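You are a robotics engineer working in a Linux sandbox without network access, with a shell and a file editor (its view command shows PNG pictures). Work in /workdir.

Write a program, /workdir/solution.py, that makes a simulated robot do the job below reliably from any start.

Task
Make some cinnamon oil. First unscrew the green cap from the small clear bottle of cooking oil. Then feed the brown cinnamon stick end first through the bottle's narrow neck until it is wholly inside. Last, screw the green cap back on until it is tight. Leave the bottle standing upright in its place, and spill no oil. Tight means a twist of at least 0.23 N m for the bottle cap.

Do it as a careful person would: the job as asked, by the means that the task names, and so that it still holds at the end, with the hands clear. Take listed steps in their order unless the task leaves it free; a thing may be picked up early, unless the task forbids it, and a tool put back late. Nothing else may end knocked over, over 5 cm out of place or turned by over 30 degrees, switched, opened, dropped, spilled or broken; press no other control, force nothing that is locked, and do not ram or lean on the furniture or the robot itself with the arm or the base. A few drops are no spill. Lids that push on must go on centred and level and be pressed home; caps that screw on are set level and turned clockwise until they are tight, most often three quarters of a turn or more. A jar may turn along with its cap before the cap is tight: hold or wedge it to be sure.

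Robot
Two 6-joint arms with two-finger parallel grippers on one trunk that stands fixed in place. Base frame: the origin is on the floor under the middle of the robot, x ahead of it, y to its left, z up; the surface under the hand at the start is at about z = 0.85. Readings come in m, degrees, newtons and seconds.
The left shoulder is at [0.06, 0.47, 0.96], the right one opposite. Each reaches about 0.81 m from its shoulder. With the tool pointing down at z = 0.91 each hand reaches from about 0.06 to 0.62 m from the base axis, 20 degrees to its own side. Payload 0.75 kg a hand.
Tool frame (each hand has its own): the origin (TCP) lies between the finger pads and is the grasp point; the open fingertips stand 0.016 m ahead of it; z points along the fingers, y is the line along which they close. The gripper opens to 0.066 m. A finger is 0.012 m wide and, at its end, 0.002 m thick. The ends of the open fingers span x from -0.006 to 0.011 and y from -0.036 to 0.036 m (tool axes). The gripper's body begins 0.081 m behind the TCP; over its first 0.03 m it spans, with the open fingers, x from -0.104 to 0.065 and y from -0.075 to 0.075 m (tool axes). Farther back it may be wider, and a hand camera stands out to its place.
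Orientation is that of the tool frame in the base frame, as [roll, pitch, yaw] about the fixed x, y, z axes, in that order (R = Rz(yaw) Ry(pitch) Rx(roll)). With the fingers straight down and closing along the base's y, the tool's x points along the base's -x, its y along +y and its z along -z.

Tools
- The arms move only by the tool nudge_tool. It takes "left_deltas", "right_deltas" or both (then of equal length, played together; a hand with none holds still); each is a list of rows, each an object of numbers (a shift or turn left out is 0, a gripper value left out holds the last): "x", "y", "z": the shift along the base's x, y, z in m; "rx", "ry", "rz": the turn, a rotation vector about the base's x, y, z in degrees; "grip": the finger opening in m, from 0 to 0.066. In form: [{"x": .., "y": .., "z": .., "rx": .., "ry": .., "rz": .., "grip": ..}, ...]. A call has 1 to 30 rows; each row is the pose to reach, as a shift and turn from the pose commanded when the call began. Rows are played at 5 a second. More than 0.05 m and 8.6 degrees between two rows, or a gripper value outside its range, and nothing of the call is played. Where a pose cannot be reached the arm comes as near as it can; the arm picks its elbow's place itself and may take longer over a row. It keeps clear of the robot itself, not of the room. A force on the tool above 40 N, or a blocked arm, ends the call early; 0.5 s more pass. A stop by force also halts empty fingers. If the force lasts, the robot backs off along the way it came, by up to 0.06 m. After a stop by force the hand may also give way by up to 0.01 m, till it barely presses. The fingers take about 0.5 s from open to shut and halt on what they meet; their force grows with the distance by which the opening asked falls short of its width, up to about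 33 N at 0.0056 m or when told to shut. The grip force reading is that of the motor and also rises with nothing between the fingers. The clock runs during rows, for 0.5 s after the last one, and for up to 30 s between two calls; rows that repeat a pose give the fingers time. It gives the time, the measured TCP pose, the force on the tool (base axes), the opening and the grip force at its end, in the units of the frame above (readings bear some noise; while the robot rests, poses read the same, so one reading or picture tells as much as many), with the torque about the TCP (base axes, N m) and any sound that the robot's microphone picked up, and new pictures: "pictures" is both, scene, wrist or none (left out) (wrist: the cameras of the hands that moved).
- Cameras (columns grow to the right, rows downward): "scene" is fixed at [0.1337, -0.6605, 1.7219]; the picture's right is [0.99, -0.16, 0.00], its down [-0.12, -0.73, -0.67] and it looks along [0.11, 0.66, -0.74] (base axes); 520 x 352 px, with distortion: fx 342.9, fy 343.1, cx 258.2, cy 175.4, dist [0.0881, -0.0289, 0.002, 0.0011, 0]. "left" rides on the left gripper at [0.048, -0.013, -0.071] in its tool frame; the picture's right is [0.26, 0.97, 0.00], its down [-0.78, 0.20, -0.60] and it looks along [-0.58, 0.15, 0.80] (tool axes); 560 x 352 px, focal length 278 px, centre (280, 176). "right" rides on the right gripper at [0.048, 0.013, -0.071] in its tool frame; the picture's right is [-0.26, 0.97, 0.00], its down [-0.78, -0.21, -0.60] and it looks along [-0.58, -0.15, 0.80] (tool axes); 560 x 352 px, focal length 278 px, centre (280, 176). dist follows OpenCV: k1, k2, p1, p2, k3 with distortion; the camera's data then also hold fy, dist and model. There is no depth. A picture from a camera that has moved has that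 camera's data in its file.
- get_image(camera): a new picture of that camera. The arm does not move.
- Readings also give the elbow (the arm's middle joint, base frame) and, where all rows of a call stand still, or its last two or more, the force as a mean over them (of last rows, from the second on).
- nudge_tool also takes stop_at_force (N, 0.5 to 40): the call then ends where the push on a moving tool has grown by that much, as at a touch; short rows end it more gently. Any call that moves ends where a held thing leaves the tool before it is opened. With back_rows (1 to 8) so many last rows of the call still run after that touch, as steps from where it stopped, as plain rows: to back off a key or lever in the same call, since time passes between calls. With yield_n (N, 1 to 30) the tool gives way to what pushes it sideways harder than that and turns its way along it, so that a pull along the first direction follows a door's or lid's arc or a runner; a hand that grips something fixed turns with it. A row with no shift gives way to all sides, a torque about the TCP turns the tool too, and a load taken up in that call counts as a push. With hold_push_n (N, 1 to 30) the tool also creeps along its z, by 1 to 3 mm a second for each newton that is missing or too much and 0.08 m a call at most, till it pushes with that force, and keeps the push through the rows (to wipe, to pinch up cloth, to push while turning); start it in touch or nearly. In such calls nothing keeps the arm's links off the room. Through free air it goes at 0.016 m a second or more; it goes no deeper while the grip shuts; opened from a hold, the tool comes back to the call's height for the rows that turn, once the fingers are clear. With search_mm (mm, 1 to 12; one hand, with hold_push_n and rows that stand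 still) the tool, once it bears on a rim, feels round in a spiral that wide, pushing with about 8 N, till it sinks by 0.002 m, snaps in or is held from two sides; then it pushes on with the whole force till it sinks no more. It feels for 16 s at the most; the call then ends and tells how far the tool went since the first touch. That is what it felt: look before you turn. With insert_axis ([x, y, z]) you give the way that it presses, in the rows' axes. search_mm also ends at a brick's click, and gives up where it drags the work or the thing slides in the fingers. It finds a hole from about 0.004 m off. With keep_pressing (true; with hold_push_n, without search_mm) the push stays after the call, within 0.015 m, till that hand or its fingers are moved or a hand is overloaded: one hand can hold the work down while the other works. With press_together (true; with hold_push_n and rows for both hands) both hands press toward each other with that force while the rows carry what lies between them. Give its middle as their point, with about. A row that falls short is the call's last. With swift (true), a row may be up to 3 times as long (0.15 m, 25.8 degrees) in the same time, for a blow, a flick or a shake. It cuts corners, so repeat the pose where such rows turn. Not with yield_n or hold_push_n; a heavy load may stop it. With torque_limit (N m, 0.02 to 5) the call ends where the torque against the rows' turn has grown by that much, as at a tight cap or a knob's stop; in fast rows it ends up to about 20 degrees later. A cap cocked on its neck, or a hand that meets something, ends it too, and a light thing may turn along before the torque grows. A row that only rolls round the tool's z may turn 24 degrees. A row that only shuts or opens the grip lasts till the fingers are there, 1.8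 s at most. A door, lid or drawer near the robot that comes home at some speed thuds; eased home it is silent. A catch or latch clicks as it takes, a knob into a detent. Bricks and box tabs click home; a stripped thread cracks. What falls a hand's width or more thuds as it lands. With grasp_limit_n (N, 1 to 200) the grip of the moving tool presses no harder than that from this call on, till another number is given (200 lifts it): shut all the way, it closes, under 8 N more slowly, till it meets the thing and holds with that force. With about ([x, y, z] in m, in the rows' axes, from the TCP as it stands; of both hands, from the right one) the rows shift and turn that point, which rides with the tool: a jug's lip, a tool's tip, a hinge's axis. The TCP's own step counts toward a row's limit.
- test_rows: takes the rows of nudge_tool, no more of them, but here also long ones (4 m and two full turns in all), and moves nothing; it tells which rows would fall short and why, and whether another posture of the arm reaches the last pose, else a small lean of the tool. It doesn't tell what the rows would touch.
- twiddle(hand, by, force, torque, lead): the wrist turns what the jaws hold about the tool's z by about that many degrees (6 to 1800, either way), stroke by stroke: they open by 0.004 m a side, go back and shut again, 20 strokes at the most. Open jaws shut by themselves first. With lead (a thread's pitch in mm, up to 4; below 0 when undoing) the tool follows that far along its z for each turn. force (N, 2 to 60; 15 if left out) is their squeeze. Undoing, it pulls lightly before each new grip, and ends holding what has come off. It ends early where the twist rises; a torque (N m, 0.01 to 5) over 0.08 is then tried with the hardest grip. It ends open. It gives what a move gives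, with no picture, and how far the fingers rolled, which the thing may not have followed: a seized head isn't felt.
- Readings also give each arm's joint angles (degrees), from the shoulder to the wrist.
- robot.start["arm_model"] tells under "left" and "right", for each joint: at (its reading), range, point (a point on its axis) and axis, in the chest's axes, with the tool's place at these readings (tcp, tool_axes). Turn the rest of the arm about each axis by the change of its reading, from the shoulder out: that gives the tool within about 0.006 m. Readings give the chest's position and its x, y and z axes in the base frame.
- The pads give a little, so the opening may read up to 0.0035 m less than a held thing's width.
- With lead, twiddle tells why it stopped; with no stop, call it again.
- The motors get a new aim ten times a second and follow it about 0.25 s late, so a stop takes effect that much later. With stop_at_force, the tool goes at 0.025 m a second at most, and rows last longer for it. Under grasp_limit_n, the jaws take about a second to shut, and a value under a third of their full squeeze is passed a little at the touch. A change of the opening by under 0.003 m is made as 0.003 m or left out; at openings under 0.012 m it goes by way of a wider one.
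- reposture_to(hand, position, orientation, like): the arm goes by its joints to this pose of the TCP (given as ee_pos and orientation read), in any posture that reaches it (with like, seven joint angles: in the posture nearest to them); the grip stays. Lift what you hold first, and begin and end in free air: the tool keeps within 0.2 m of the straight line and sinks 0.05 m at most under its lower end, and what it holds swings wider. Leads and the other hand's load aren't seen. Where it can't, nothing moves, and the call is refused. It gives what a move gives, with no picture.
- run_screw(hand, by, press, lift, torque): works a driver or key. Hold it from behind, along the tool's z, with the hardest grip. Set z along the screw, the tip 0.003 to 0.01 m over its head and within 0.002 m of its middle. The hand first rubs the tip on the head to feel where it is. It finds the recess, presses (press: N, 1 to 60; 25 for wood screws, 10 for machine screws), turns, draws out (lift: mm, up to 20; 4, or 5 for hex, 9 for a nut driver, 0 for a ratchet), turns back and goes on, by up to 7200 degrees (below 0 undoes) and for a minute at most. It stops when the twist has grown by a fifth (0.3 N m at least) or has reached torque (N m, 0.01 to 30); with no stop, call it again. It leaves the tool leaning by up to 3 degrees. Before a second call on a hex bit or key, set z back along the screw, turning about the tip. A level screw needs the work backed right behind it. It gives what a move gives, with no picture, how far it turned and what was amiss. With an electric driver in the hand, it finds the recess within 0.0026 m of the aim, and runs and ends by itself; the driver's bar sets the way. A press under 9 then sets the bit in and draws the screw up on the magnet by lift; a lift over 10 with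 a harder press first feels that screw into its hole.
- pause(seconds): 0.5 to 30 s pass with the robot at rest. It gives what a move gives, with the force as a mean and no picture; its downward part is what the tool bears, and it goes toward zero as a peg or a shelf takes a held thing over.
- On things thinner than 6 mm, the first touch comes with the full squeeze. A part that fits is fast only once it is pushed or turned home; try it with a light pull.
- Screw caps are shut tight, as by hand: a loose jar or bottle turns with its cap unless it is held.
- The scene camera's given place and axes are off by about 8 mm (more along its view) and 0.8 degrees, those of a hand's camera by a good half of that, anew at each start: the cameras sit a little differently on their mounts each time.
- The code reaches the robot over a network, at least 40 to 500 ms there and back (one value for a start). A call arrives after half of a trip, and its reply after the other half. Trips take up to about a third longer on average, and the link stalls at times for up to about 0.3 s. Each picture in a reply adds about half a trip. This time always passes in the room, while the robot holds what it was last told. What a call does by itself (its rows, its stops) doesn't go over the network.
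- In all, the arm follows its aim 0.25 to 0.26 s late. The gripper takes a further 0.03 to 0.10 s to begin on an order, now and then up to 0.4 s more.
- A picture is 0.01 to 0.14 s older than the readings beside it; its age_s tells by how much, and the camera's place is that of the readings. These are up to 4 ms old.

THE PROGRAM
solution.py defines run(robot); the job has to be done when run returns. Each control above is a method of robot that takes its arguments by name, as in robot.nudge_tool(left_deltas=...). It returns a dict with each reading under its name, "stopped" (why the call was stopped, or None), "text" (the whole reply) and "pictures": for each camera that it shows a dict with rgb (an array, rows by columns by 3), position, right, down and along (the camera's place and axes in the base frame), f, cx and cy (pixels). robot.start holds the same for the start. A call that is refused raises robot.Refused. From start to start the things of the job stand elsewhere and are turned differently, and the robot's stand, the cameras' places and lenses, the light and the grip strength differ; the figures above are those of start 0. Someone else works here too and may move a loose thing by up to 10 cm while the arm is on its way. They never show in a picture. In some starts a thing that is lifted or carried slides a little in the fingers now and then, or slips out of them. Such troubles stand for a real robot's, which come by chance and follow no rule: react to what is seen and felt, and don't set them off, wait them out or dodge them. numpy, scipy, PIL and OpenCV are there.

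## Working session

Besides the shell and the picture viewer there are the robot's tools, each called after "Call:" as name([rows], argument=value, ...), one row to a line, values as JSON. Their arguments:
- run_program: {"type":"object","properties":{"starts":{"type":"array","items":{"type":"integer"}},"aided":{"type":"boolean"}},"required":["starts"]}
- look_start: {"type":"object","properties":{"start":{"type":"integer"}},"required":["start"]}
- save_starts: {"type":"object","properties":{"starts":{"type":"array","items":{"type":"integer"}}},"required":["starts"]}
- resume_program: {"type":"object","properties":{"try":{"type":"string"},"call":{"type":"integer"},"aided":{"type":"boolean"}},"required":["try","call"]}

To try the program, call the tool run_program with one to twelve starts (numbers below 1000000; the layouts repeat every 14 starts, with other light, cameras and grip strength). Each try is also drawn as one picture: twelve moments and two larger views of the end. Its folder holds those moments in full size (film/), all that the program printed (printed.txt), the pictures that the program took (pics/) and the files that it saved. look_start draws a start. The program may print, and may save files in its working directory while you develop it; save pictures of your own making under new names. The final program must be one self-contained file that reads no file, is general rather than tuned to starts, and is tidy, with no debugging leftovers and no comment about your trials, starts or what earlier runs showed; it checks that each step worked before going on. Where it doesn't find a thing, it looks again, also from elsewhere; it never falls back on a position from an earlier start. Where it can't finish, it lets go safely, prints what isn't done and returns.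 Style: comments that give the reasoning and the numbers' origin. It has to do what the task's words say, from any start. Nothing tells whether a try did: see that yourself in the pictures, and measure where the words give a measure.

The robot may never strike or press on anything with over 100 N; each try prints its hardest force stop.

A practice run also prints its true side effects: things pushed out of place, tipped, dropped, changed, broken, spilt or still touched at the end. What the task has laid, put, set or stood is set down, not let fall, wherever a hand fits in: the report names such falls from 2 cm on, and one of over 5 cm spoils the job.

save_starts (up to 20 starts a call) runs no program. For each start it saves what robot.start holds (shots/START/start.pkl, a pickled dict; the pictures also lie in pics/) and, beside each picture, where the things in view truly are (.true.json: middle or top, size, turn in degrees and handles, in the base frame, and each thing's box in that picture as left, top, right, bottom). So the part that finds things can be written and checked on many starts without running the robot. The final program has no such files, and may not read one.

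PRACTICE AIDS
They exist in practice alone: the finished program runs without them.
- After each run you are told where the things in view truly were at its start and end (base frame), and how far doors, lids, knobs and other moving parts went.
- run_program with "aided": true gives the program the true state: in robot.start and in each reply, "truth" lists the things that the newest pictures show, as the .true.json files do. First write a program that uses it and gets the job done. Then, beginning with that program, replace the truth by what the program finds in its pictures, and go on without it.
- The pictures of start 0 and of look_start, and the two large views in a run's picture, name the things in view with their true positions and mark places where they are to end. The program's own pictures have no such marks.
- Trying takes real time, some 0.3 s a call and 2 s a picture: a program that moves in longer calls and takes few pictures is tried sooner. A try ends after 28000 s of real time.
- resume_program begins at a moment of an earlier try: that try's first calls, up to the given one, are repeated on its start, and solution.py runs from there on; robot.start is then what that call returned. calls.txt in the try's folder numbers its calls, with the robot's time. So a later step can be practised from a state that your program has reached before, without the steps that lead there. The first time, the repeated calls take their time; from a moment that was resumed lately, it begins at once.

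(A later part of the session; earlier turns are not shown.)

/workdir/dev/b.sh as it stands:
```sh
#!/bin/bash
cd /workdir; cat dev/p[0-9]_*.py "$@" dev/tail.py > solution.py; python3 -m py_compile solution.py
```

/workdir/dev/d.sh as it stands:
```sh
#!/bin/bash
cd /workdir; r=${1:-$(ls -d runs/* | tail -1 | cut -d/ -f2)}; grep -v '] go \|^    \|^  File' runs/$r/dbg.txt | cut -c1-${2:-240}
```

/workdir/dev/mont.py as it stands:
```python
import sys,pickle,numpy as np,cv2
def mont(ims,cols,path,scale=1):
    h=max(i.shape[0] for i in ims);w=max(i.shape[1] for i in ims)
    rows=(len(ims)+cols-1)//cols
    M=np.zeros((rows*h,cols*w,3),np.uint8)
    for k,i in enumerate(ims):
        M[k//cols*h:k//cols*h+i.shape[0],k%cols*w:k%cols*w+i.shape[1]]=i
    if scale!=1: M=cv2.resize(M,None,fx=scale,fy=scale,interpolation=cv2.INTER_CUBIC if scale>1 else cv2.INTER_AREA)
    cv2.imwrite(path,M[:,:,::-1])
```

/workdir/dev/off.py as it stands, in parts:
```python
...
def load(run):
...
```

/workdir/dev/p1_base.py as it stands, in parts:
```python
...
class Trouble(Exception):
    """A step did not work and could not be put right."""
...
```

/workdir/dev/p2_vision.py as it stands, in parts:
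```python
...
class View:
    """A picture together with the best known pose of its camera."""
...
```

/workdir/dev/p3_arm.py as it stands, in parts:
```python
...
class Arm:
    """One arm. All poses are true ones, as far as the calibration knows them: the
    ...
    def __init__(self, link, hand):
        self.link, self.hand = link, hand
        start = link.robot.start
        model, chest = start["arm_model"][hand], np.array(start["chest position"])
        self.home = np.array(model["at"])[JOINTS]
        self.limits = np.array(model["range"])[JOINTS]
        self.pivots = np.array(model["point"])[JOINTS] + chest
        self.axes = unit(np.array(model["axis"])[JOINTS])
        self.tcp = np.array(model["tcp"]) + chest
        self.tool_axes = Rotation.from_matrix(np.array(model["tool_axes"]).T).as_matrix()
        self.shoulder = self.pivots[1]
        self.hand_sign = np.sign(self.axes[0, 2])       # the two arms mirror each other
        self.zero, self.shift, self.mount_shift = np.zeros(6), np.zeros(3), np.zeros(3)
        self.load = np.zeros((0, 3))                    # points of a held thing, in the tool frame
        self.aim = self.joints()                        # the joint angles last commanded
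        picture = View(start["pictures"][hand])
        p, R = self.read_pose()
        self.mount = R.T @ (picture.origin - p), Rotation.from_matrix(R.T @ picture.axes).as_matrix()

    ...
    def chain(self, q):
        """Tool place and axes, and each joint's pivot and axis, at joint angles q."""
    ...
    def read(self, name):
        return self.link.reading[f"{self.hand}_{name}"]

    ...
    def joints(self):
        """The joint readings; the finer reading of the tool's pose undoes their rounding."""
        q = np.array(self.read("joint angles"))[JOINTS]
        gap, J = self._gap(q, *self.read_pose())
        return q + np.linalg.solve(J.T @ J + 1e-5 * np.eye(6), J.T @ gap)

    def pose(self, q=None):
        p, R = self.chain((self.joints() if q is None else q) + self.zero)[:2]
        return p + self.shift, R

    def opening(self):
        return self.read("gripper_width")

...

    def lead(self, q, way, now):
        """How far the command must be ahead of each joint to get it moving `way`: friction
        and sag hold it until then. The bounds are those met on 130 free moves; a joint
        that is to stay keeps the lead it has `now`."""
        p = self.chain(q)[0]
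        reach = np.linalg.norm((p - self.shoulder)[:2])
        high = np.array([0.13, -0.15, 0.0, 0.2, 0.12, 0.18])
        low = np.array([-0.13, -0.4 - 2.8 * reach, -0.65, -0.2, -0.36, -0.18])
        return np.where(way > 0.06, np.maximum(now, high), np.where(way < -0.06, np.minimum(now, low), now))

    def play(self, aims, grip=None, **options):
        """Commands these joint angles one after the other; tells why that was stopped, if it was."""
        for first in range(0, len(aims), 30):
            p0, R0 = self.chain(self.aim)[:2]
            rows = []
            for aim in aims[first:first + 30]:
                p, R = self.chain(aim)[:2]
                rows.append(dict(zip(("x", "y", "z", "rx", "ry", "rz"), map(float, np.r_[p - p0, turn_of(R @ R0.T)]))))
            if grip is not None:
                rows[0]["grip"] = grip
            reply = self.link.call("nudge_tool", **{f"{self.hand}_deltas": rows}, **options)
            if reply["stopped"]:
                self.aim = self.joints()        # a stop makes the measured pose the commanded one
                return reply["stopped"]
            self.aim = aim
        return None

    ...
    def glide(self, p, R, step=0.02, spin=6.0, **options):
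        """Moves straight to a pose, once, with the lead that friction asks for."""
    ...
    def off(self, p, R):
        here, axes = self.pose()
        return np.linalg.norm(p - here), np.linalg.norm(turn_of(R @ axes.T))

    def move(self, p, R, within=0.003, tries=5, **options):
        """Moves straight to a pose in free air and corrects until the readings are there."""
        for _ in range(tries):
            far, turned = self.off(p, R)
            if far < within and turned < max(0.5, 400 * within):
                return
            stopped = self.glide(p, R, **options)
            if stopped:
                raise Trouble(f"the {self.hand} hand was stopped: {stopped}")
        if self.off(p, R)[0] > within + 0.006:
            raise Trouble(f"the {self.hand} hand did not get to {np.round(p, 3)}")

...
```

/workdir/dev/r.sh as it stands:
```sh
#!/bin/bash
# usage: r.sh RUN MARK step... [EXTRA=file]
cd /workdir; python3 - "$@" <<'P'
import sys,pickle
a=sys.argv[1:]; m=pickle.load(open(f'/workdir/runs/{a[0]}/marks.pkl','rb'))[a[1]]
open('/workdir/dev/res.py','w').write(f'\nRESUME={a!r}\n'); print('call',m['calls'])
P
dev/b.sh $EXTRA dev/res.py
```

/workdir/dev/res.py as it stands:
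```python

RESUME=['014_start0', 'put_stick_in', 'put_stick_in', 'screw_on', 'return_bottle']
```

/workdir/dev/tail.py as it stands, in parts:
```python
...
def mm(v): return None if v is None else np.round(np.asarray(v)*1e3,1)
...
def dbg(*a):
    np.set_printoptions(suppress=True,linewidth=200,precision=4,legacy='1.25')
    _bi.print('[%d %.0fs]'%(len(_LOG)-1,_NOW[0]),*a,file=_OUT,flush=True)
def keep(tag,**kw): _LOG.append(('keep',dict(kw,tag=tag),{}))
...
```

```bash
cd /workdir; cat dev/tail.py; cat dev/off.py
```

```text
import pickle as _pk, builtins as _bi, traceback as _tb, copy as _cp
_LOG=[]; _NOW=[0.]; _CALLS=[0]; _TRUTH=[None]; _MARKS={}
def mm(v): return None if v is None else np.round(np.asarray(v)*1e3,1)
def truth():
    t=_TRUTH[0] or []
    return ' '.join('%s(%d,%d,%d y%d t%d)'%(x['name'][:3],*np.round(np.array(x['centre'])*1e3),x['yaw'],x['tilt']) for x in t if ('cinn' in x['name'] or 'cooking' in x['name'] or (x['name']=='bottle cap' and abs(x['size'][0]-.032)<.0011 and abs(x['size'][2]-.016)<.0011)))
class _Spy:
    def __init__(s,r): s._r=r; s.start=r.start; s.Refused=r.Refused; _LOG.append(('start',{},dict(r.start)))
    def __getattr__(s,n):
        f=getattr(s._r,n)
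        def g(**kw):
            _CALLS[0]+=1
            r=f(**kw); _LOG.append((n,kw,dict(r))); _NOW[0]=r.get('t',_NOW[0]); _TRUTH[0]=r.get('truth',_TRUTH[0])
            if r.get('stopped'): dbg('STOPPED',n,r['stopped'][:150])
            for l in r.get('text','').split('\n'):
                if l.startswith(('sound','heard','micro')): dbg('SOUND',l)
            return r
        return g
_OUT=open('dbg.txt','w')
def dbg(*a):
    np.set_printoptions(suppress=True,linewidth=200,precision=4,legacy='1.25')
    _bi.print('[%d %.0fs]'%(len(_LOG)-1,_NOW[0]),*a,file=_OUT,flush=True)
def keep(tag,**kw): _LOG.append(('keep',dict(kw,tag=tag),{}))
def mark(job,name):
    dbg('=====',name,'call',_CALLS[0])
    strip=lambda o:_cp.deepcopy({k:v for k,v in o.__dict__.items() if k not in('link','left','right','first_scene')})
    _MARKS[name]=dict(job=strip(job),left=strip(job.left),right=strip(job.right),calls=_CALLS[0],start=job.link.robot.start)
_run=run
def _resume(robot):
    run_,name=RESUME[:2]; m=_pk.load(open(f'/workdir/runs/{run_}/marks.pkl','rb'))[name]
    now=robot.start; robot.start=m['start']; job=Job(robot); job.link.reading=now; _CALLS[0]=m['calls']
    job.__dict__.update(m['job']); job.left.__dict__.update(m['left']); job.right.__dict__.update(m["right"])
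    for n in RESUME[2:]:
        mark(job,n); (getattr(job,n) if hasattr(job,n) else lambda: globals()[n](job))()
def run(robot):
    try: (_resume if 'RESUME' in globals() else _run)(_Spy(robot))
    except Exception: dbg(_tb.format_exc()); raise
    finally: _pk.dump(_LOG,open('log.pkl','wb')); _pk.dump(_MARKS,open('marks.pkl','wb'))
_view=Arm.view
def _v(s,pic,q):
    v=_view(s,pic,q); p,R=s.pose(q); keep('view',hand=s.hand,origin=v.origin,axes=v.axes,q=q,p=p,R=R,pic=pic,zero=s.zero.copy(),opening=s.opening(),t=_NOW[0]); return v
Arm.view=_v
import sys,glob,pickle,os; sys.path.insert(0,'/workdir/dev')
from mont import mont
for _f in sorted(glob.glob('/workdir/dev/p[0-9]_*.py')): exec(compile(open(_f).read(),_f,'exec'))
np.set_printoptions(suppress=True,linewidth=200,precision=4)
def dbg(*a): print(*a)
def keep(*a,**k): pass
def rundir(run): return sorted(glob.glob(f'/workdir/runs/{run}*'))[-1] if not glob.glob(f'/workdir/runs/{run}') else f'/workdir/runs/{run}'
def load(run):
    L=pickle.load(open(rundir(run)+'/log.pkl','rb')); V={}
    for i,(n,kw,r) in enumerate(L):
        for c,p in (r.get('pictures') or {}).items():
            v=View(p); v.name=c; v.i=i; v.kw={}; V[i if n!='start' or c=='scene' else (-1 if c=='left' else -2)]=v
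            if c!='scene':
                for n2,k2,_ in L[i+1:i+4]:
                    if n2=='keep' and k2['tag']=='view' and k2['pic'] is p: v.origin,v.axes,v.kw=k2['origin'],k2['axes'],k2
    return L,V
def dots(im,px,col=(255,0,0),s=1,r=.6):
    for u in np.atleast_2d(px):
        if np.all(np.abs(u)<1e4): cv2.circle(im,tuple(np.round(((u+.5)*s-.5)*16).astype(int)),int(16*r),col,-1,cv2.LINE_AA,4)
def lab(im,t): cv2.putText(im,str(t),(4,14),0,0.45,(255,255,0),1); return im
def crop(v,c,h,s,g=1,px=None):
    M=np.array([[s,0,(h-c[0])*s+(s-1)/2],[0,s,(h-c[1])*s+(s-1)/2]],float)
    im=cv2.warpAffine((255*(v.rgb/255.)**g).astype(np.uint8),M,(int(2*h*s),int(2*h*s)),flags=cv2.INTER_CUBIC)
    if px is not None: dots(im,np.asarray(px)-c+h,s=s,r=.9)
    return lab(im,v.i)
if __name__=='__main__':
    L,V=load(sys.argv[1])
    if len(sys.argv)==2: print(' '.join(f'{i}{v.name[0]}' for i,v in V.items())); sys.exit()
    sel=eval(sys.argv[2]); ks=list(V)
    mont([lab(V[k].rgb.copy(),f'{k} {V[k].name}') for k in sel],int(sys.argv[3]) if len(sys.argv)>3 else 3,'/workdir/dev/m.png',float(sys.argv[4]) if len(sys.argv)>4 else 1)
```

```bash
cd /workdir; dev/d.sh 018_start0 300; cat runs/018_start0/printed.txt | tail -30; python3 dev/off.py 018
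```

```text
[0 0s] ===== put_stick_in call 66
[4 116s] stick guess [464.2 -40.9 855.5]
[8 122s] stick [(array([ 0.4557, -0.0374,  0.8555]), array([ 0.9735,  0.2285, -0.    ]), 0.08478056184454388)]
[11 125s] stick close [512.8  26.8 855.5] 14.279298765562276 81.8 [57.1 64.3  0. ] [ 0.9735  0.2285 -0.    ] coo(328,126,939 y-153 t0) cin(514,36,856 y15 t0) bot(307,216,1124 y65 t52)
[14 127s] stick close [514.3  26.2 855.5] 14.326725395192238 87.4 [ 1.6 -0.6 -0. ] None coo(328,126,939 y-153 t0) cin(514,36,856 y15 t0) bot(307,216,1124 y65 t52)
[22 137s] down [-1.4  1.7  0.8] [-0.4  0.  -0.6 -0.5  0.1  0.1] [2.7, 7.3, 9.1]
[23 140s] stick grip 0.0132 13.5 coo(328,126,939 y-153 t0) cin(514,38,856 y16 t1) bot(306,216,1125 y65 t52)
[31 156s] stick guess [ 400. -160.  850.]
[34 159s] stick [(array([ 0.4008, -0.1574,  0.8555]), array([ 0.7342,  0.6789, -0.    ]), 0.08495398281561198)]
[37 161s] stick close [ 401.2 -157.4  855.5] 42.486446701434346 85.5 [ 0.4 -0.  -0. ] [ 0.7342  0.6789 -0.    ] coo(328,126,939 y-153 t0) cin(405,-149,856 y44 t0) bot(306,217,1126 y65 t52)
[43 168s] down [0.6 0.4 0.3] [ 0.1 -1.6  0.2 -0.1 -0.2  0.1] [10.1, 8.3, 1.9]
[44 171s] stick grip 0.0132 13.4 coo(328,126,939 y-153 t0) cin(404,-148,856 y44 t1) bot(306,217,1126 y65 t52)
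[47 174s] stick up 0.0132 [-68.4  -1.5  25.9] coo(328,126,939 y-153 t0) cin(400,-154,896 y44 t16) bot(306,217,1126 y65 t52)
[47 174s] ===== stick_in_hand call 105
[52 182s] ring [0.331  0.1192 1.0112] 1.0
[56 186s] ring [0.3303 0.1194 1.0113] 1.0
[57 186s] stick fit [ 3.2  5.2 22.9] 13.328018720341998 [-0.   0.  -0.1 -0.1 -0.1 -0. ] coo(328,126,939 y-153 t0) cin(331,140,1100 y93 t101) bot(246,167,1124 y116 t51)
[62 192s] Traceback (most recent call last):
<run_path>.Trouble: the right hand did not get to [0.33  0.102 1.122]

Traceback (most recent call last):
  File "solution.py", line 1240, in run
    try: (_resume if 'RESUME' in globals() else _run)(_Spy(robot))
         ~~~~~~~~~~~~~~~~~~~~~~~~~~~~~~~~~~~~~~~~~~~~^^^^^^^^^^^^^
  File "solution.py", line 1238, in _resume
    mark(job,n); (getattr(job,n) if hasattr(job,n) else lambda: globals()[n](job))()
                 ~~~~~~~~~~~~~~~~~~~~~~~~~~~~~~~~~~~~~~~~~~~~~~~~~~~~~~~~~~~~~~~~~^^
  File "solution.py", line 1159, in put_stick_in
    self.stick_in_hand()
    ~~~~~~~~~~~~~~~~~~^^
  File "solution.py", line 1175, in stick_in_hand
    arm.move(*self.stick_pose(height), 0.0007, step=0.006)
    ~~~~~~~~^^^^^^^^^^^^^^^^^^^^^^^^^^^^^^^^^^^^^^^^^^^^^^
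  File "solution.py", line 630, in move
    raise Trouble(f"the {self.hand} hand did not get to {np.round(p, 3)}")
<run_path>.Trouble: the right hand did not get to [0.33  0.102 1.122]
-1l 4s 7r 10r 13r 19r 33r 36r 40r 46r 51l 55l
```

```bash
cd /workdir; python3 dev/off.py 018 "[40,46,51,55]" 2 1.5; cat > /tmp/a.py <<'E'
exec(open('/workdir/dev/off.py').read().split("if __name__")[0])
L,V=load('018')
for i in range(42,len(L)):
    n,kw,r=L[i]
    if n=='keep': continue
    print(i,n,len(kw.get('right_deltas',[])),r.get('t'),r.get('right_ee_pos'),r.get('right_joint angles'),r.get('right_force'),r.get('right_gripper_width'), r.get('stopped'))
    if i>=58: print('   ',kw.get('right_deltas',[None])[-1]); print(r['text'][:400] if i==58 else '')
E
python3 /tmp/a.py
```

```text
42 nudge_tool 5 167.2 [0.3819, -0.1668, 0.87] [42.3, 17.5, 0.0, 105.5, 3.2, 44.4, 2.5] [1.2, 1.4, 8.0] 0.0353 None
43 nudge_tool 2 168.4 [0.3817, -0.1668, 0.8701] [42.5, 17.3, 0.0, 105.7, 2.5, 44.1, 3.2] [10.1, 8.3, 1.9] 0.0353 None
44 nudge_tool 4 171.1 [0.3802, -0.166, 0.8702] [42.7, 17.2, 0.0, 106.0, 2.6, 43.8, 3.3] [5.4, 4.7, -0.2] 0.0132 None
45 nudge_tool 7 173.2 [0.3764, -0.1694, 0.9209] [42.6, 12.0, 0.0, 102.7, 2.5, 52.8, 3.4] [1.6, 0.5, -8.6] 0.0132 None
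46 nudge_tool 1 174.2 [0.3765, -0.1692, 0.9214] [42.6, 11.9, 0.0, 102.7, 2.5, 52.8, 3.4] [0.7, 0.1, -7.8] 0.0132 None
48 reposture_to 0 177.8 [0.3554, 0.0446, 1.1241] [46.3, 17.7, 0.0, 85.2, 87.8, 45.3, 88.5] [13.8, 10.6, -0.5] 0.0112 None
49 nudge_tool 5 179.7 [0.3431, 0.1093, 1.1286] [52.7, 25.7, 0.0, 72.6, 85.4, 39.3, 93.4] [-8.8, -15.1, -3.4] 0.0112 None
50 nudge_tool 2 180.9 [0.3422, 0.11, 1.1324] [52.7, 25.8, 0.0, 71.9, 84.7, 39.5, 94.5] [0.4, 0.6, -7.5] 0.0112 None
51 nudge_tool 0 181.8 [0.342, 0.1101, 1.1331] [52.7, 25.7, 0.0, 71.8, 84.6, 39.6, 94.5] [0.5, 0.7, -6.9] 0.0112 None
54 reposture_to 0 185.1 [0.3417, 0.11, 1.1348] [52.7, 25.6, 0.0, 71.7, 84.6, 39.6, 94.6] [1.7, 2.5, -5.2] 0.0112 None
55 nudge_tool 0 186.0 [0.3416, 0.11, 1.1353] [52.8, 25.6, 0.0, 71.6, 84.6, 39.6, 94.6] [2.5, 2.4, -5.1] 0.0112 None
58 nudge_tool 4 187.7 [0.3388, 0.1059, 1.1254] [53.2, 26.4, 0.0, 64.5, 60.0, 44.5, 118.5] [-11.5, -15.5, -4.9] 0.0112 None
    {'x': -0.0011454493305740332, 'y': 0.001707614261354351, 'z': -0.030149035861731344, 'rx': -14.11296392399478, 'ry': 1.9349638268392868, 'rz': 0.7791022173135937}
t: 187.7
left_ee_pos: [0.2498, 0.1672, 1.1319]
left_orientation: [-126.3, 3.7, -117.5]
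left_force: [1.5, 7.4, -5.0]
left_ft_torque: [-0.24, 0.07, -0.28]
left_gripper_width: 0.0304
left_gripper_force: 33.4
left_joint angles: [79.6, -22.7, 0.0, 114.5, -48.9, 61.0, 154.3]
left_elbow: [0.049, 0.5301, 1.2601]
right_ee_pos: [0.3388, 0.1059, 1.1254]
right_orientation: [-163.1, -67.8, 75.7]
right_force: [
59 nudge_tool 2 188.8 [0.3369, 0.1058, 1.1257] [53.4, 26.4, 0.0, 64.3, 59.7, 44.9, 118.6] [3.6, 4.8, -4.5] 0.0112 None
    {'x': -0.005905215738976066, 'y': -0.004620720301798942, 'z': 0.023800392760426448, 'rx': 1.7181017104626803, 'ry': -1.1644447876219917, 'rz': 0.23727373819972228}

60 nudge_tool 2 190.0 [0.3372, 0.107, 1.1311] [53.4, 26.4, 0.0, 63.7, 59.8, 44.6, 119.1] [6.3, 5.9, -3.0] 0.0112 None
    {'x': 0.00041437598654398, 'y': 0.00023074881567164418, 'z': 0.005713023321755273, 'rx': 0.8567747729142163, 'ry': 0.0857872853203599, 'rz': -0.5178127712568159}

61 nudge_tool 2 191.1 [0.3354, 0.1066, 1.1317] [53.5, 26.0, 0.0, 64.2, 60.1, 44.4, 118.4] [12.1, 14.9, 2.2] 0.0112 None
    {'x': -0.001106229402146941, 'y': -0.0014451470036815905, 'z': -0.0046035492401272915, 'rx': -0.484791857097901, 'ry': -0.10663567316787945, 'rz': 0.22999030978679305}

62 nudge_tool 2 192.3 [0.339, 0.1057, 1.1209] [53.2, 26.7, 0.0, 64.6, 59.9, 44.8, 118.3] [-8.1, -8.8, -2.8] 0.0112 None
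    {'x': 0.008762606892855351, 'y': 0.003981695801586138, 'z': -0.02969113276648594, 'rx': -2.5831366114471774, 'ry': 1.5658616395000242, 'rz': -0.205737418734573}
```

View /workdir/dev/m.png

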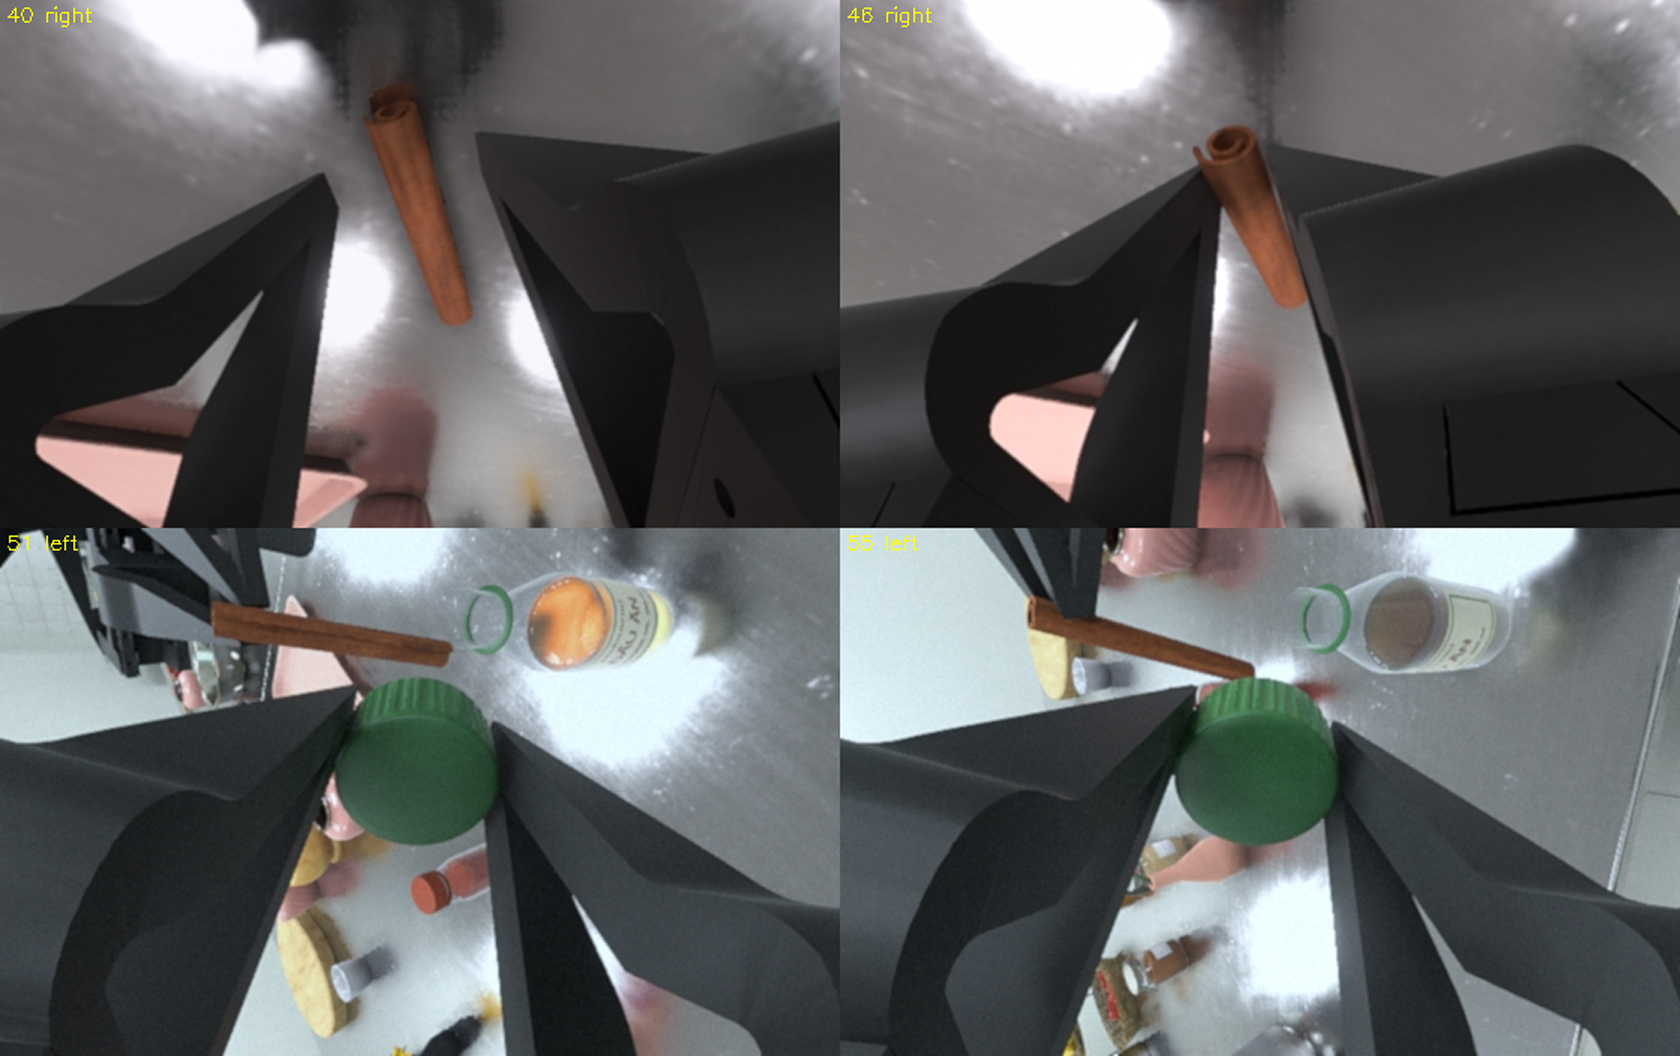

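```bash
cd /workdir; python3 - <<'E'
import re
s=open('dev/p3_arm.py').read()
old=s[s.index("    def lead(self, q, way, now):"):s.index("    def play(self, aims")]
new='''    def band(self, q):
        """How far the command must lie from each joint to get it moving down and up its range: friction
        and sag hold it until then. The figures are the means of 130 free moves."""
        reach = np.linalg.norm((self.chain(q)[0] - self.shoulder)[:2])
        return np.array([[-0.13, -0.4 - 2.8 * reach, -0.65, -0.2, -0.36, -0.18], [0.13, -0.15, 0.0, 0.2, 0.12, 0.18]])

    def lead(self, q, way, now):
        """The command's lead for joints that are to move `way`; one that is to stay keeps the lead it has `now`."""
        low, high = self.band(q) + self.learnt
        return np.where(way > 0.06, np.maximum(now, high), np.where(way < -0.06, np.minimum(now, low), now))

    def learn(self, before):
        """Notes the lead at which each joint came to rest after a free move: it depends on posture and load."""
        q = self.joints()
        moved = np.array([q < before - 0.1, q > before + 0.1])
        self.learnt = np.where(moved, np.clip(self.aim - q - self.band(q), -1, 1), self.learnt)

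'''
s=s.replace(old,new)
s=s.replace('''            stopped = self.glide(p, R, **options)
            if stopped:
                raise Trouble(f"the {self.hand} hand was stopped: {stopped}")
''','''            before = self.joints()
            stopped = self.glide(p, R, **options)
            if stopped:
                raise Trouble(f"the {self.hand} hand was stopped: {stopped}")
            self.learn(before)
            dbg("go fine", self.hand, mm(self.pose()[0] - p), round(self.off(p, R)[1], 1), (self.joints() - before).round(1), (self.aim - self.joints()).round(2))
''')
s=s.replace('''        self.aim = aim
        if reply["stopped"] or self.off''','''        self.aim, self.learnt = aim, np.zeros((2, 6))
        if reply["stopped"] or self.off''')
s=s.replace('''        picture = View(start["pictures"][hand])
''','''        self.learnt = np.zeros((2, 6))                  # corrections to band() in the present posture
        picture = View(start["pictures"][hand])
''')
open('dev/p3_arm.py','w').write(s)
s=open('dev/tail.py').read()
s+='''_play=Arm.play
def _p(s,aims,*a,**k):
    q0=s.joints(); a0=s.aim.copy(); r=_play(s,aims,*a,**k); keep('aim',hand=s.hand,q0=q0,a0=a0,aims=np.array(aims),q=s.joints(),t=_NOW[0],opening=s.opening()); return r
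Arm.play=_p
'''
open('dev/tail.py','w').write(s)
E
dev/r.sh 018_start0 stick_in_hand stick_in_hand screw_on return_bottle
```

```text
call 105
```

Call:
resume_program(try="018_start0", call=105, aided=true)

```text
start 0: the program ran to its end; ended at 299 s after 82 calls; force stops 0; side effects: none; picture: runs/019_start0/film.png
truly, at the start (base frame, m): cooking oil bottle middle [0.305, 0.061, 0.939], turned -155.0 degrees; cinnamon stick middle [0.459, -0.028, 0.856], turned 14.0 degrees; saucepan lid middle [0.5, 0.717, 0.965], turned 90.0 degrees; teaspoon middle [0.54, -0.54, 0.857], turned 90.0 degrees; dahlia middle [0.66, 0.388, 0.952], turned -1.0 degrees; bottle cap middle [0.305, 0.061, 1.023], turned -155.0 degrees; bud vase middle [0.633, 0.4, 0.917], turned 0.0 degrees; saucepan middle [0.5, 0.8, 0.899], turned 90.0 degrees; bottle cap middle [0.569, 0.18, 0.961], turned 0.0 degrees
truly, at the end (base frame, m): cooking oil bottle middle [0.305, 0.062, 0.939], turned -154.0 degrees; bottle cap middle [0.305, 0.062, 1.023], turned -70.0 degrees; bottle cap middle [0.569, 0.18, 0.961], turned 0.0 degrees; chilli sauce bottle middle [0.569, 0.18, 0.908], turned 0.0 degrees; saucepan lid middle [0.5, 0.717, 0.965], turned 90.0 degrees; dahlia middle [0.66, 0.388, 0.952], turned -1.0 degrees; ceramic pot middle [0.703, -0.015, 0.902], turned 80.0 degrees; saucepan middle [0.5, 0.8, 0.899], turned 90.0 degrees; bud vase middle [0.633, 0.4, 0.917], turned 0.0 degrees
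```

```bash
cd /workdir; cut -c1-250 runs/019_start0/dbg.txt; python3 dev/off.py 019
```

```text
[0 0s] ===== stick_in_hand call 105
[0 0s] go right [46. 15. 86. 89. 45. 88.] 1 room 0.027
[3 180s] go fine right [ 0.8  0.6 -6.2] 0.5 [  6.4   8.1 -12.7  -2.4  -6.1   4.7] [ 0.18 -0.47 -1.04 -0.29 -0.11  0.69]
[5 181s] go fine right [ 0.   0.9 -2.8] 0.4 [ 0.  -0.  -0.6 -0.5  0.3  0.9] [ 0.13 -2.51 -0.84  0.12  0.05  0.28]
[7 182s] ring [0.3311 0.1193 1.0112] 1.0
[8 182s] go left [ 80. -22. 115. -49.  61. 154.] 1 room 0.005
[11 186s] ring [0.3306 0.1196 1.0112] 1.0
[12 186s] stick fit [-5.7  3.4 -0. ] 1.2962819064066367 [-0.  -0.   0.1  0.   0.  -0.2] coo(328,126,939 y-153 t0) cin(332,127,1098 y-60 t89) bot(247,167,1124 y143 t52)
[14 187s] go fine right [ 0.8  0.3 -3. ] 0.3 [ 0.   0.   3.2  5.2 -0.3 -5.6] [ 0.23 -2.6   0.02  0.32 -0.14  0.03]
[16 188s] go fine right [ 0.3  0.1 -2.4] 0.3 [ 0.  -0.1  0.2  0.3  0.   0.1] [ 0.25 -2.75 -0.14  0.13 -0.17  0.35]
[18 190s] go fine right [-0.4  0.2  1.3] 0.1 [ 0.1 -0.2 -0.3 -0.3 -0.   0.4] [ 0.21 -2.71 -0.7   0.22 -0.19  0.04]
[20 191s] go fine right [-0.8  0.   0.2] 0.2 [ 0.  -0.1  0.3  0.2 -0.1 -0.6] [ 0.14 -2.61 -0.28  0.12 -0.12  0.31]
[22 192s] go fine right [ 1.7 -0.1 -0.8] 0.1 [-0.2  0.3 -0.4 -0.3  0.2  0.5] [ 0.04 -0.7  -0.43  0.31 -0.11  0.08]
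[24 193s] ring [0.3306 0.1193 1.0112] 1.0
[25 193s] go left [ 26. -23. 115.  42.  60.  23.] 2 room 0.008
[29 198s] ring [0.3312 0.1191 1.0112] 1.0
[30 198s] stick fit [-0.6 -0.1 -0.1] 0.6059488374590286 [-0.  -0.  -0.2 -0.   0.   0.2] coo(328,126,939 y-153 t0) cin(331,126,1088 y122 t91) bot(306,215,1119 y93 t51)
[32 200s] go fine right [-0.1  0.9  0.9] 0.3 [ 0.4  0.   0.9  1.  -0.4 -1.7] [ 0.17 -2.9   0.15  0.24 -0.38 -0.12]
[34 201s] go fine right [0.2 0.2 0.4] 0.4 [ 0.1 -0.3  0.5  0.1 -0.5 -0.5] [ 0.08 -2.82  0.04  0.07 -0.02  0.22]
[36 203s] go fine right [-0.3 -0.4  3.2] 0.3 [-0.   0.6  2.3  3.4  0.1 -4.3] [ 0.02 -0.34  0.02  0.38  0.27 -0.19]
[38 204s] go fine right [-0.8  0.3 -1.7] 0.4 [-0.   0.5  0.   0.1  0.4 -0.1] [-0.04 -0.46 -0.03  0.44  0.17 -0.48]
[40 205s] ring [0.3312 0.119  1.011 ] 0.91
[41 205s] in -0.012 [-0.9  0.3 -1.9] coo(328,126,939 y-153 t0) cin(327,126,1060 y116 t90) bot(307,215,1121 y92 t51)
[43 208s] go fine right [-0.1  0.2 -0.5] 0.4 [-0.1  2.3  3.5  6.4  0.6 -9.3] [ 0.01 -0.59  0.22  0.82 -0.02 -0.51]
[45 208s] ring [0.3312 0.1191 1.011 ] 0.91
[46 208s] in -0.05 [-0.1  0.2 -0.8] coo(328,126,939 y-153 t0) cin(328,126,1022 y14 t90) bot(307,215,1121 y92 t51)
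[52 213s] go fine right [-0.4 -0.1  1.6] 0.4 [ -7.3 -12.3  13.2  -2.7   6.8  -0.4] [-0.06 -2.55  0.27  0.35  0.16  0.07]
[54 214s] dropped coo(328,126,939 y-153 t0) cin(332,128,943 y38 t109) bot(307,215,1121 y92 t51)
[54 214s] ===== screw_on call 131
[54 214s] go left [ 53. -32. 122.  -4.  40.  90.] 1 room 0.027
[55 216s] go right [ 65.  29. 112.   3. -49.   3.] 2 room 0.025
[59 222s] go fine right [ 0.2  0.2 -0.4] 0.2 [-0.   0.2 -0.1  0.  -0.8  0. ] [ 0.2  -0.31 -0.66  0.43 -0.46 -0.44]
[61 222s] ring [0.3291 0.1189 1.0117] 0.51
[61 222s] before bottle [ 329.1  118.9 1011.7] moved 1.9
[63 224s] go fine right [-0.1 -0.7  0.3] 0.2 [-0.   1.  -2.3  0.   1.7 -0.1] [ 0.26 -0.11 -0.81  0.68 -0.09 -0.48]
[65 226s] go fine right [-0.4 -0.3 -2. ] 0.3 [  0.2   8.  -14.6   0.7   6.7  -0.4] [ 0.16 -0.21 -0.9   0.24 -0.17 -0.1 ]
[67 227s] go fine right [ 1.5 -0.7 -0.1] 0.2 [-0.3 -0.1 -0.1 -0.6 -0.2  0.3] [ 0.05 -2.26 -0.9  -0.06 -0.35  0.23]
[69 228s] go fine right [1.2 0.  0.9] 0.3 [ 0.1 -0.  -0.1  0.1  0.1  0.3] [ 0.26 -2.27 -0.76  0.29 -0.15 -0.02]
[71 230s] go fine right [-0.2 -0.2 -1. ] 0.2 [ 0.2  0.   0.2  0.4  0.1 -0.5] [ 0.19 -2.3  -0.06 -0.06 -0.23  0.17]
[73 231s] go fine right [-1.2  0.2 -0.5] 0.4 [-0.1 -0.   0.  -1.  -0.1  0.9] [ 0.06 -2.3  -0.15  0.6  -0.29 -0.47]
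[75 232s] bottle grip 0.0505 32.7 [-0.3 -0.5  0.1]
[75 232s] go left [ 53.  18.  62.  -3. 102. 168.] 1 room 0.018
[78 236s] held cap [-0.4  0.6  6.4] 0.94 0.03 coo(329,125,939 y-153 t0) cin(332,127,944 y37 t109) bot(328,124,1076 y-160 t1)
[80 237s] go fine left [ 0.6 -0.8 -2.4] 0.3 [-0.  -0.   1.2  0.  -1.1  0.4] [-0.1  -1.89 -0.06  0.11 -0.17  0.17]
[82 238s] go fine left [ 0.6  0.4 -2.5] 0.5 [ 0.  -0.   0.1 -0.2  0.2 -0. ] [-0.08 -2.12 -0.21 -0.03  0.1  -0.37]
[84 239s] go fine left [-0.2  0.3 -1.1] 0.4 [-0.  -0.2 -0.   0.3  0.  -0.5] [-0.02 -2.17 -0.79  0.07  0.07 -0.07]
[86 240s] ring [0.33   0.1197 1.0115] 0.85
[88 242s] go fine left [-0.1 -0.5 -1.8] 0.2 [-0.  -0.4  3.7 -0.1 -3.4 -0. ] [-0.18 -2.25 -0.28 -0.03  0.06  0.33]
[90 243s] go fine left [ 1.   0.3 -0.6] 0.1 [-0.2 -0.1 -0.  -0.  -0.   0.1] [-0.07 -2.22 -0.82 -0.01  0.36  0.41]
[92 244s] go fine left [0.9 0.4 0.1] 0.4 [-0.  -0.1 -0.   0.   0.   0.3] [ 0.25 -2.11 -0.95  0.01  0.6   0.2 ]
[94 245s] ring [0.3299 0.1197 1.0115] 0.8
[96 246s] go fine left [ 0.  -1.4 -0.5] 0.2 [ 0.2  0.5 -0.6  0.1  0.5 -0.2] [ 0.16 -0.57 -0.39 -0.08  0.26 -0.12]
[98 247s] go fine left [ 0.4 -0.5 -0.1] 0.3 [-0.  -0.1 -0.  -0.2  0.1 -0.1] [-0.1  -2.58  0.25 -0.02 -0.39 -0.08]
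[100 248s] ring [0.3299 0.1197 1.0115] 0.8
[102 250s] go fine left [0.5 0.  1. ] 0.1 [-0.1 -0.7  4.2 -0.  -3.9  0. ] [-0.08 -2.52  0.4   0.05 -0.46 -0.07]
[104 251s] go fine left [ 0.2 -0.   0.5] 0.2 [ 0.  -0.1  0.2  0.  -0.2  0. ] [-0.08 -2.44  0.37  0.1  -0.35 -0.08]
[104 251s] over seat [ 0.2 -0.  13.5] coo(328,124,940 y-153 t0) cin(332,127,944 y36 t108) bot(329,125,1040 y-160 t0)
[108 254s] seated [-0.1  0.4  0. ] coo(328,124,939 y-153 t1) cin(328,123,895 y36 t114) bot(328,125,1027 y-159 t1)
[132 275s] tight [0.08, 0.08, 0.1, 0.1, 0.11, 0.04, 0.21, 0.39, 0.43, 0.52, 0.48, 0.75] -103.1954340228045 0.03 coo(328,124,939 y-153 t0) cin(328,123,895 y36 t114) bot(328,125,1024 y-70 t0)
[136 279s] go fine left [-0.3  0.5 -1.4] 0.3 [ 0.   0.4 -8.  -0.   7.8 -0.1] [ 0.01 -0.25 -0.59 -0.07  0.14  0.03]
[138 280s] shut [ 330.6  119.7 1026.1] coo(328,124,940 y-153 t0) cin(329,123,896 y37 t114) bot(328,125,1024 y-70 t0)
[138 280s] go left [ -0. -19.  91.   0. 109.  -0.] 1 room 0.016
[139 282s] ===== return_bottle call 176
[141 284s] go fine right [  0.2  -0.4 -11.2] 1.0 [-0.  -1.2 -0.   0.1  2.2 -0.1] [ 0.04 -3.19 -0.55 -0.14 -0.23  0.27]
[143 285s] go fine right [-0.1 -0.1 -1. ] 0.2 [ 0.  -0.9 -0.   0.   0.1  0. ] [ 0.02 -3.22 -0.57 -0.26 -0.37  0.34]
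[145 287s] go fine right [-0.7  0.1  3. ] 0.4 [-0.5 -9.2 17.7 -0.5 -8.8  0.5] [ 0.1  -2.82 -0.09  0.44 -0.61 -0.25]
[147 288s] go fine right [ 0.6 -0.6 -2.6] 0.1 [ 0.   0.8  0.1  0.7 -0.7 -0.6] [ 0.23 -0.57 -0.18  0.31 -0.13 -0.2 ]
[149 290s] go fine right [-0.7 -0.2 -0.4] 0.2 [ 0.2  1.   0.   0.2 -0.9 -0.1] [ 0.1  -0.48 -0.28 -0.02 -0.3  -0.03]
[153 292s] set down [305.1  57.  933.3] 0.0505 coo(304,62,939 y-154 t1) cin(305,61,895 y37 t115) bot(304,61,1024 y-70 t1)
[157 296s] go fine right [-0.1  0.3  6.3] 0.8 [-0.1 -9.9 17.2 -0.4 -8.1  0.3] [-0.08 -2.08  0.01 -0.05 -0.31 -0.03]
[159 298s] go fine right [-0.6  0.   3.2] 0.5 [ 0.1  0.3  0.1  0.1 -0.   0. ] [ 0.16 -0.1  -0.05  0.36 -0.27 -0.33]
[161 299s] end [ 305.    56.6 1023.3] [ 305.8   55.7 1023. ] coo(305,62,939 y-154 t0) cin(305,61,895 y36 t114) bot(305,62,1023 y-70 t0)
-2r 6l 10l 23l 28l 39l 44l 49l 53l 60r 77l 85l 93l 99l 137l 160r
```

View /workdir/runs/019_start0/film.png

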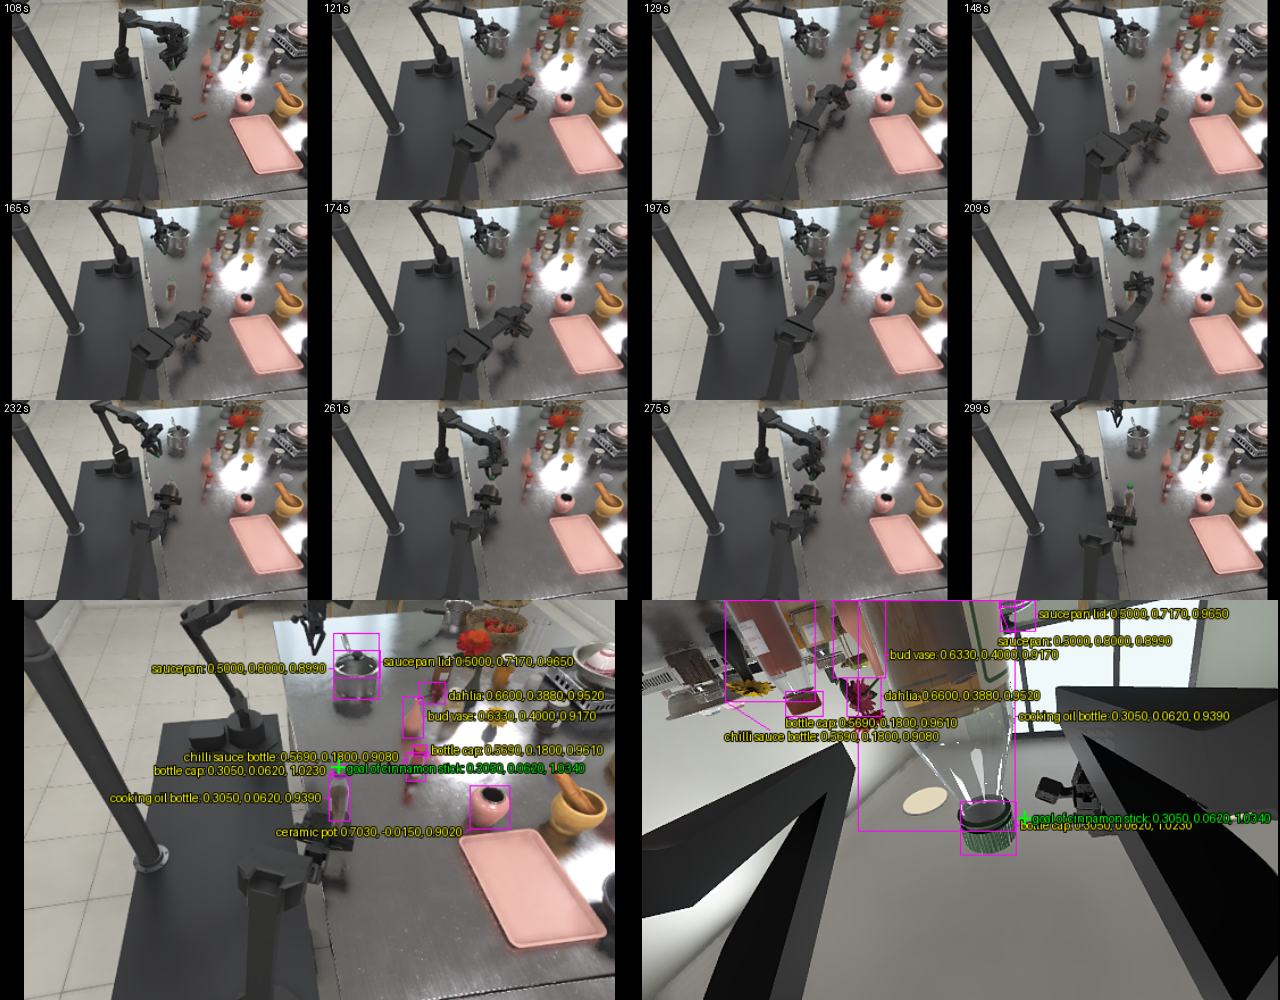

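```bash
cd /workdir; dev/b.sh
```

```text
(no output)
```

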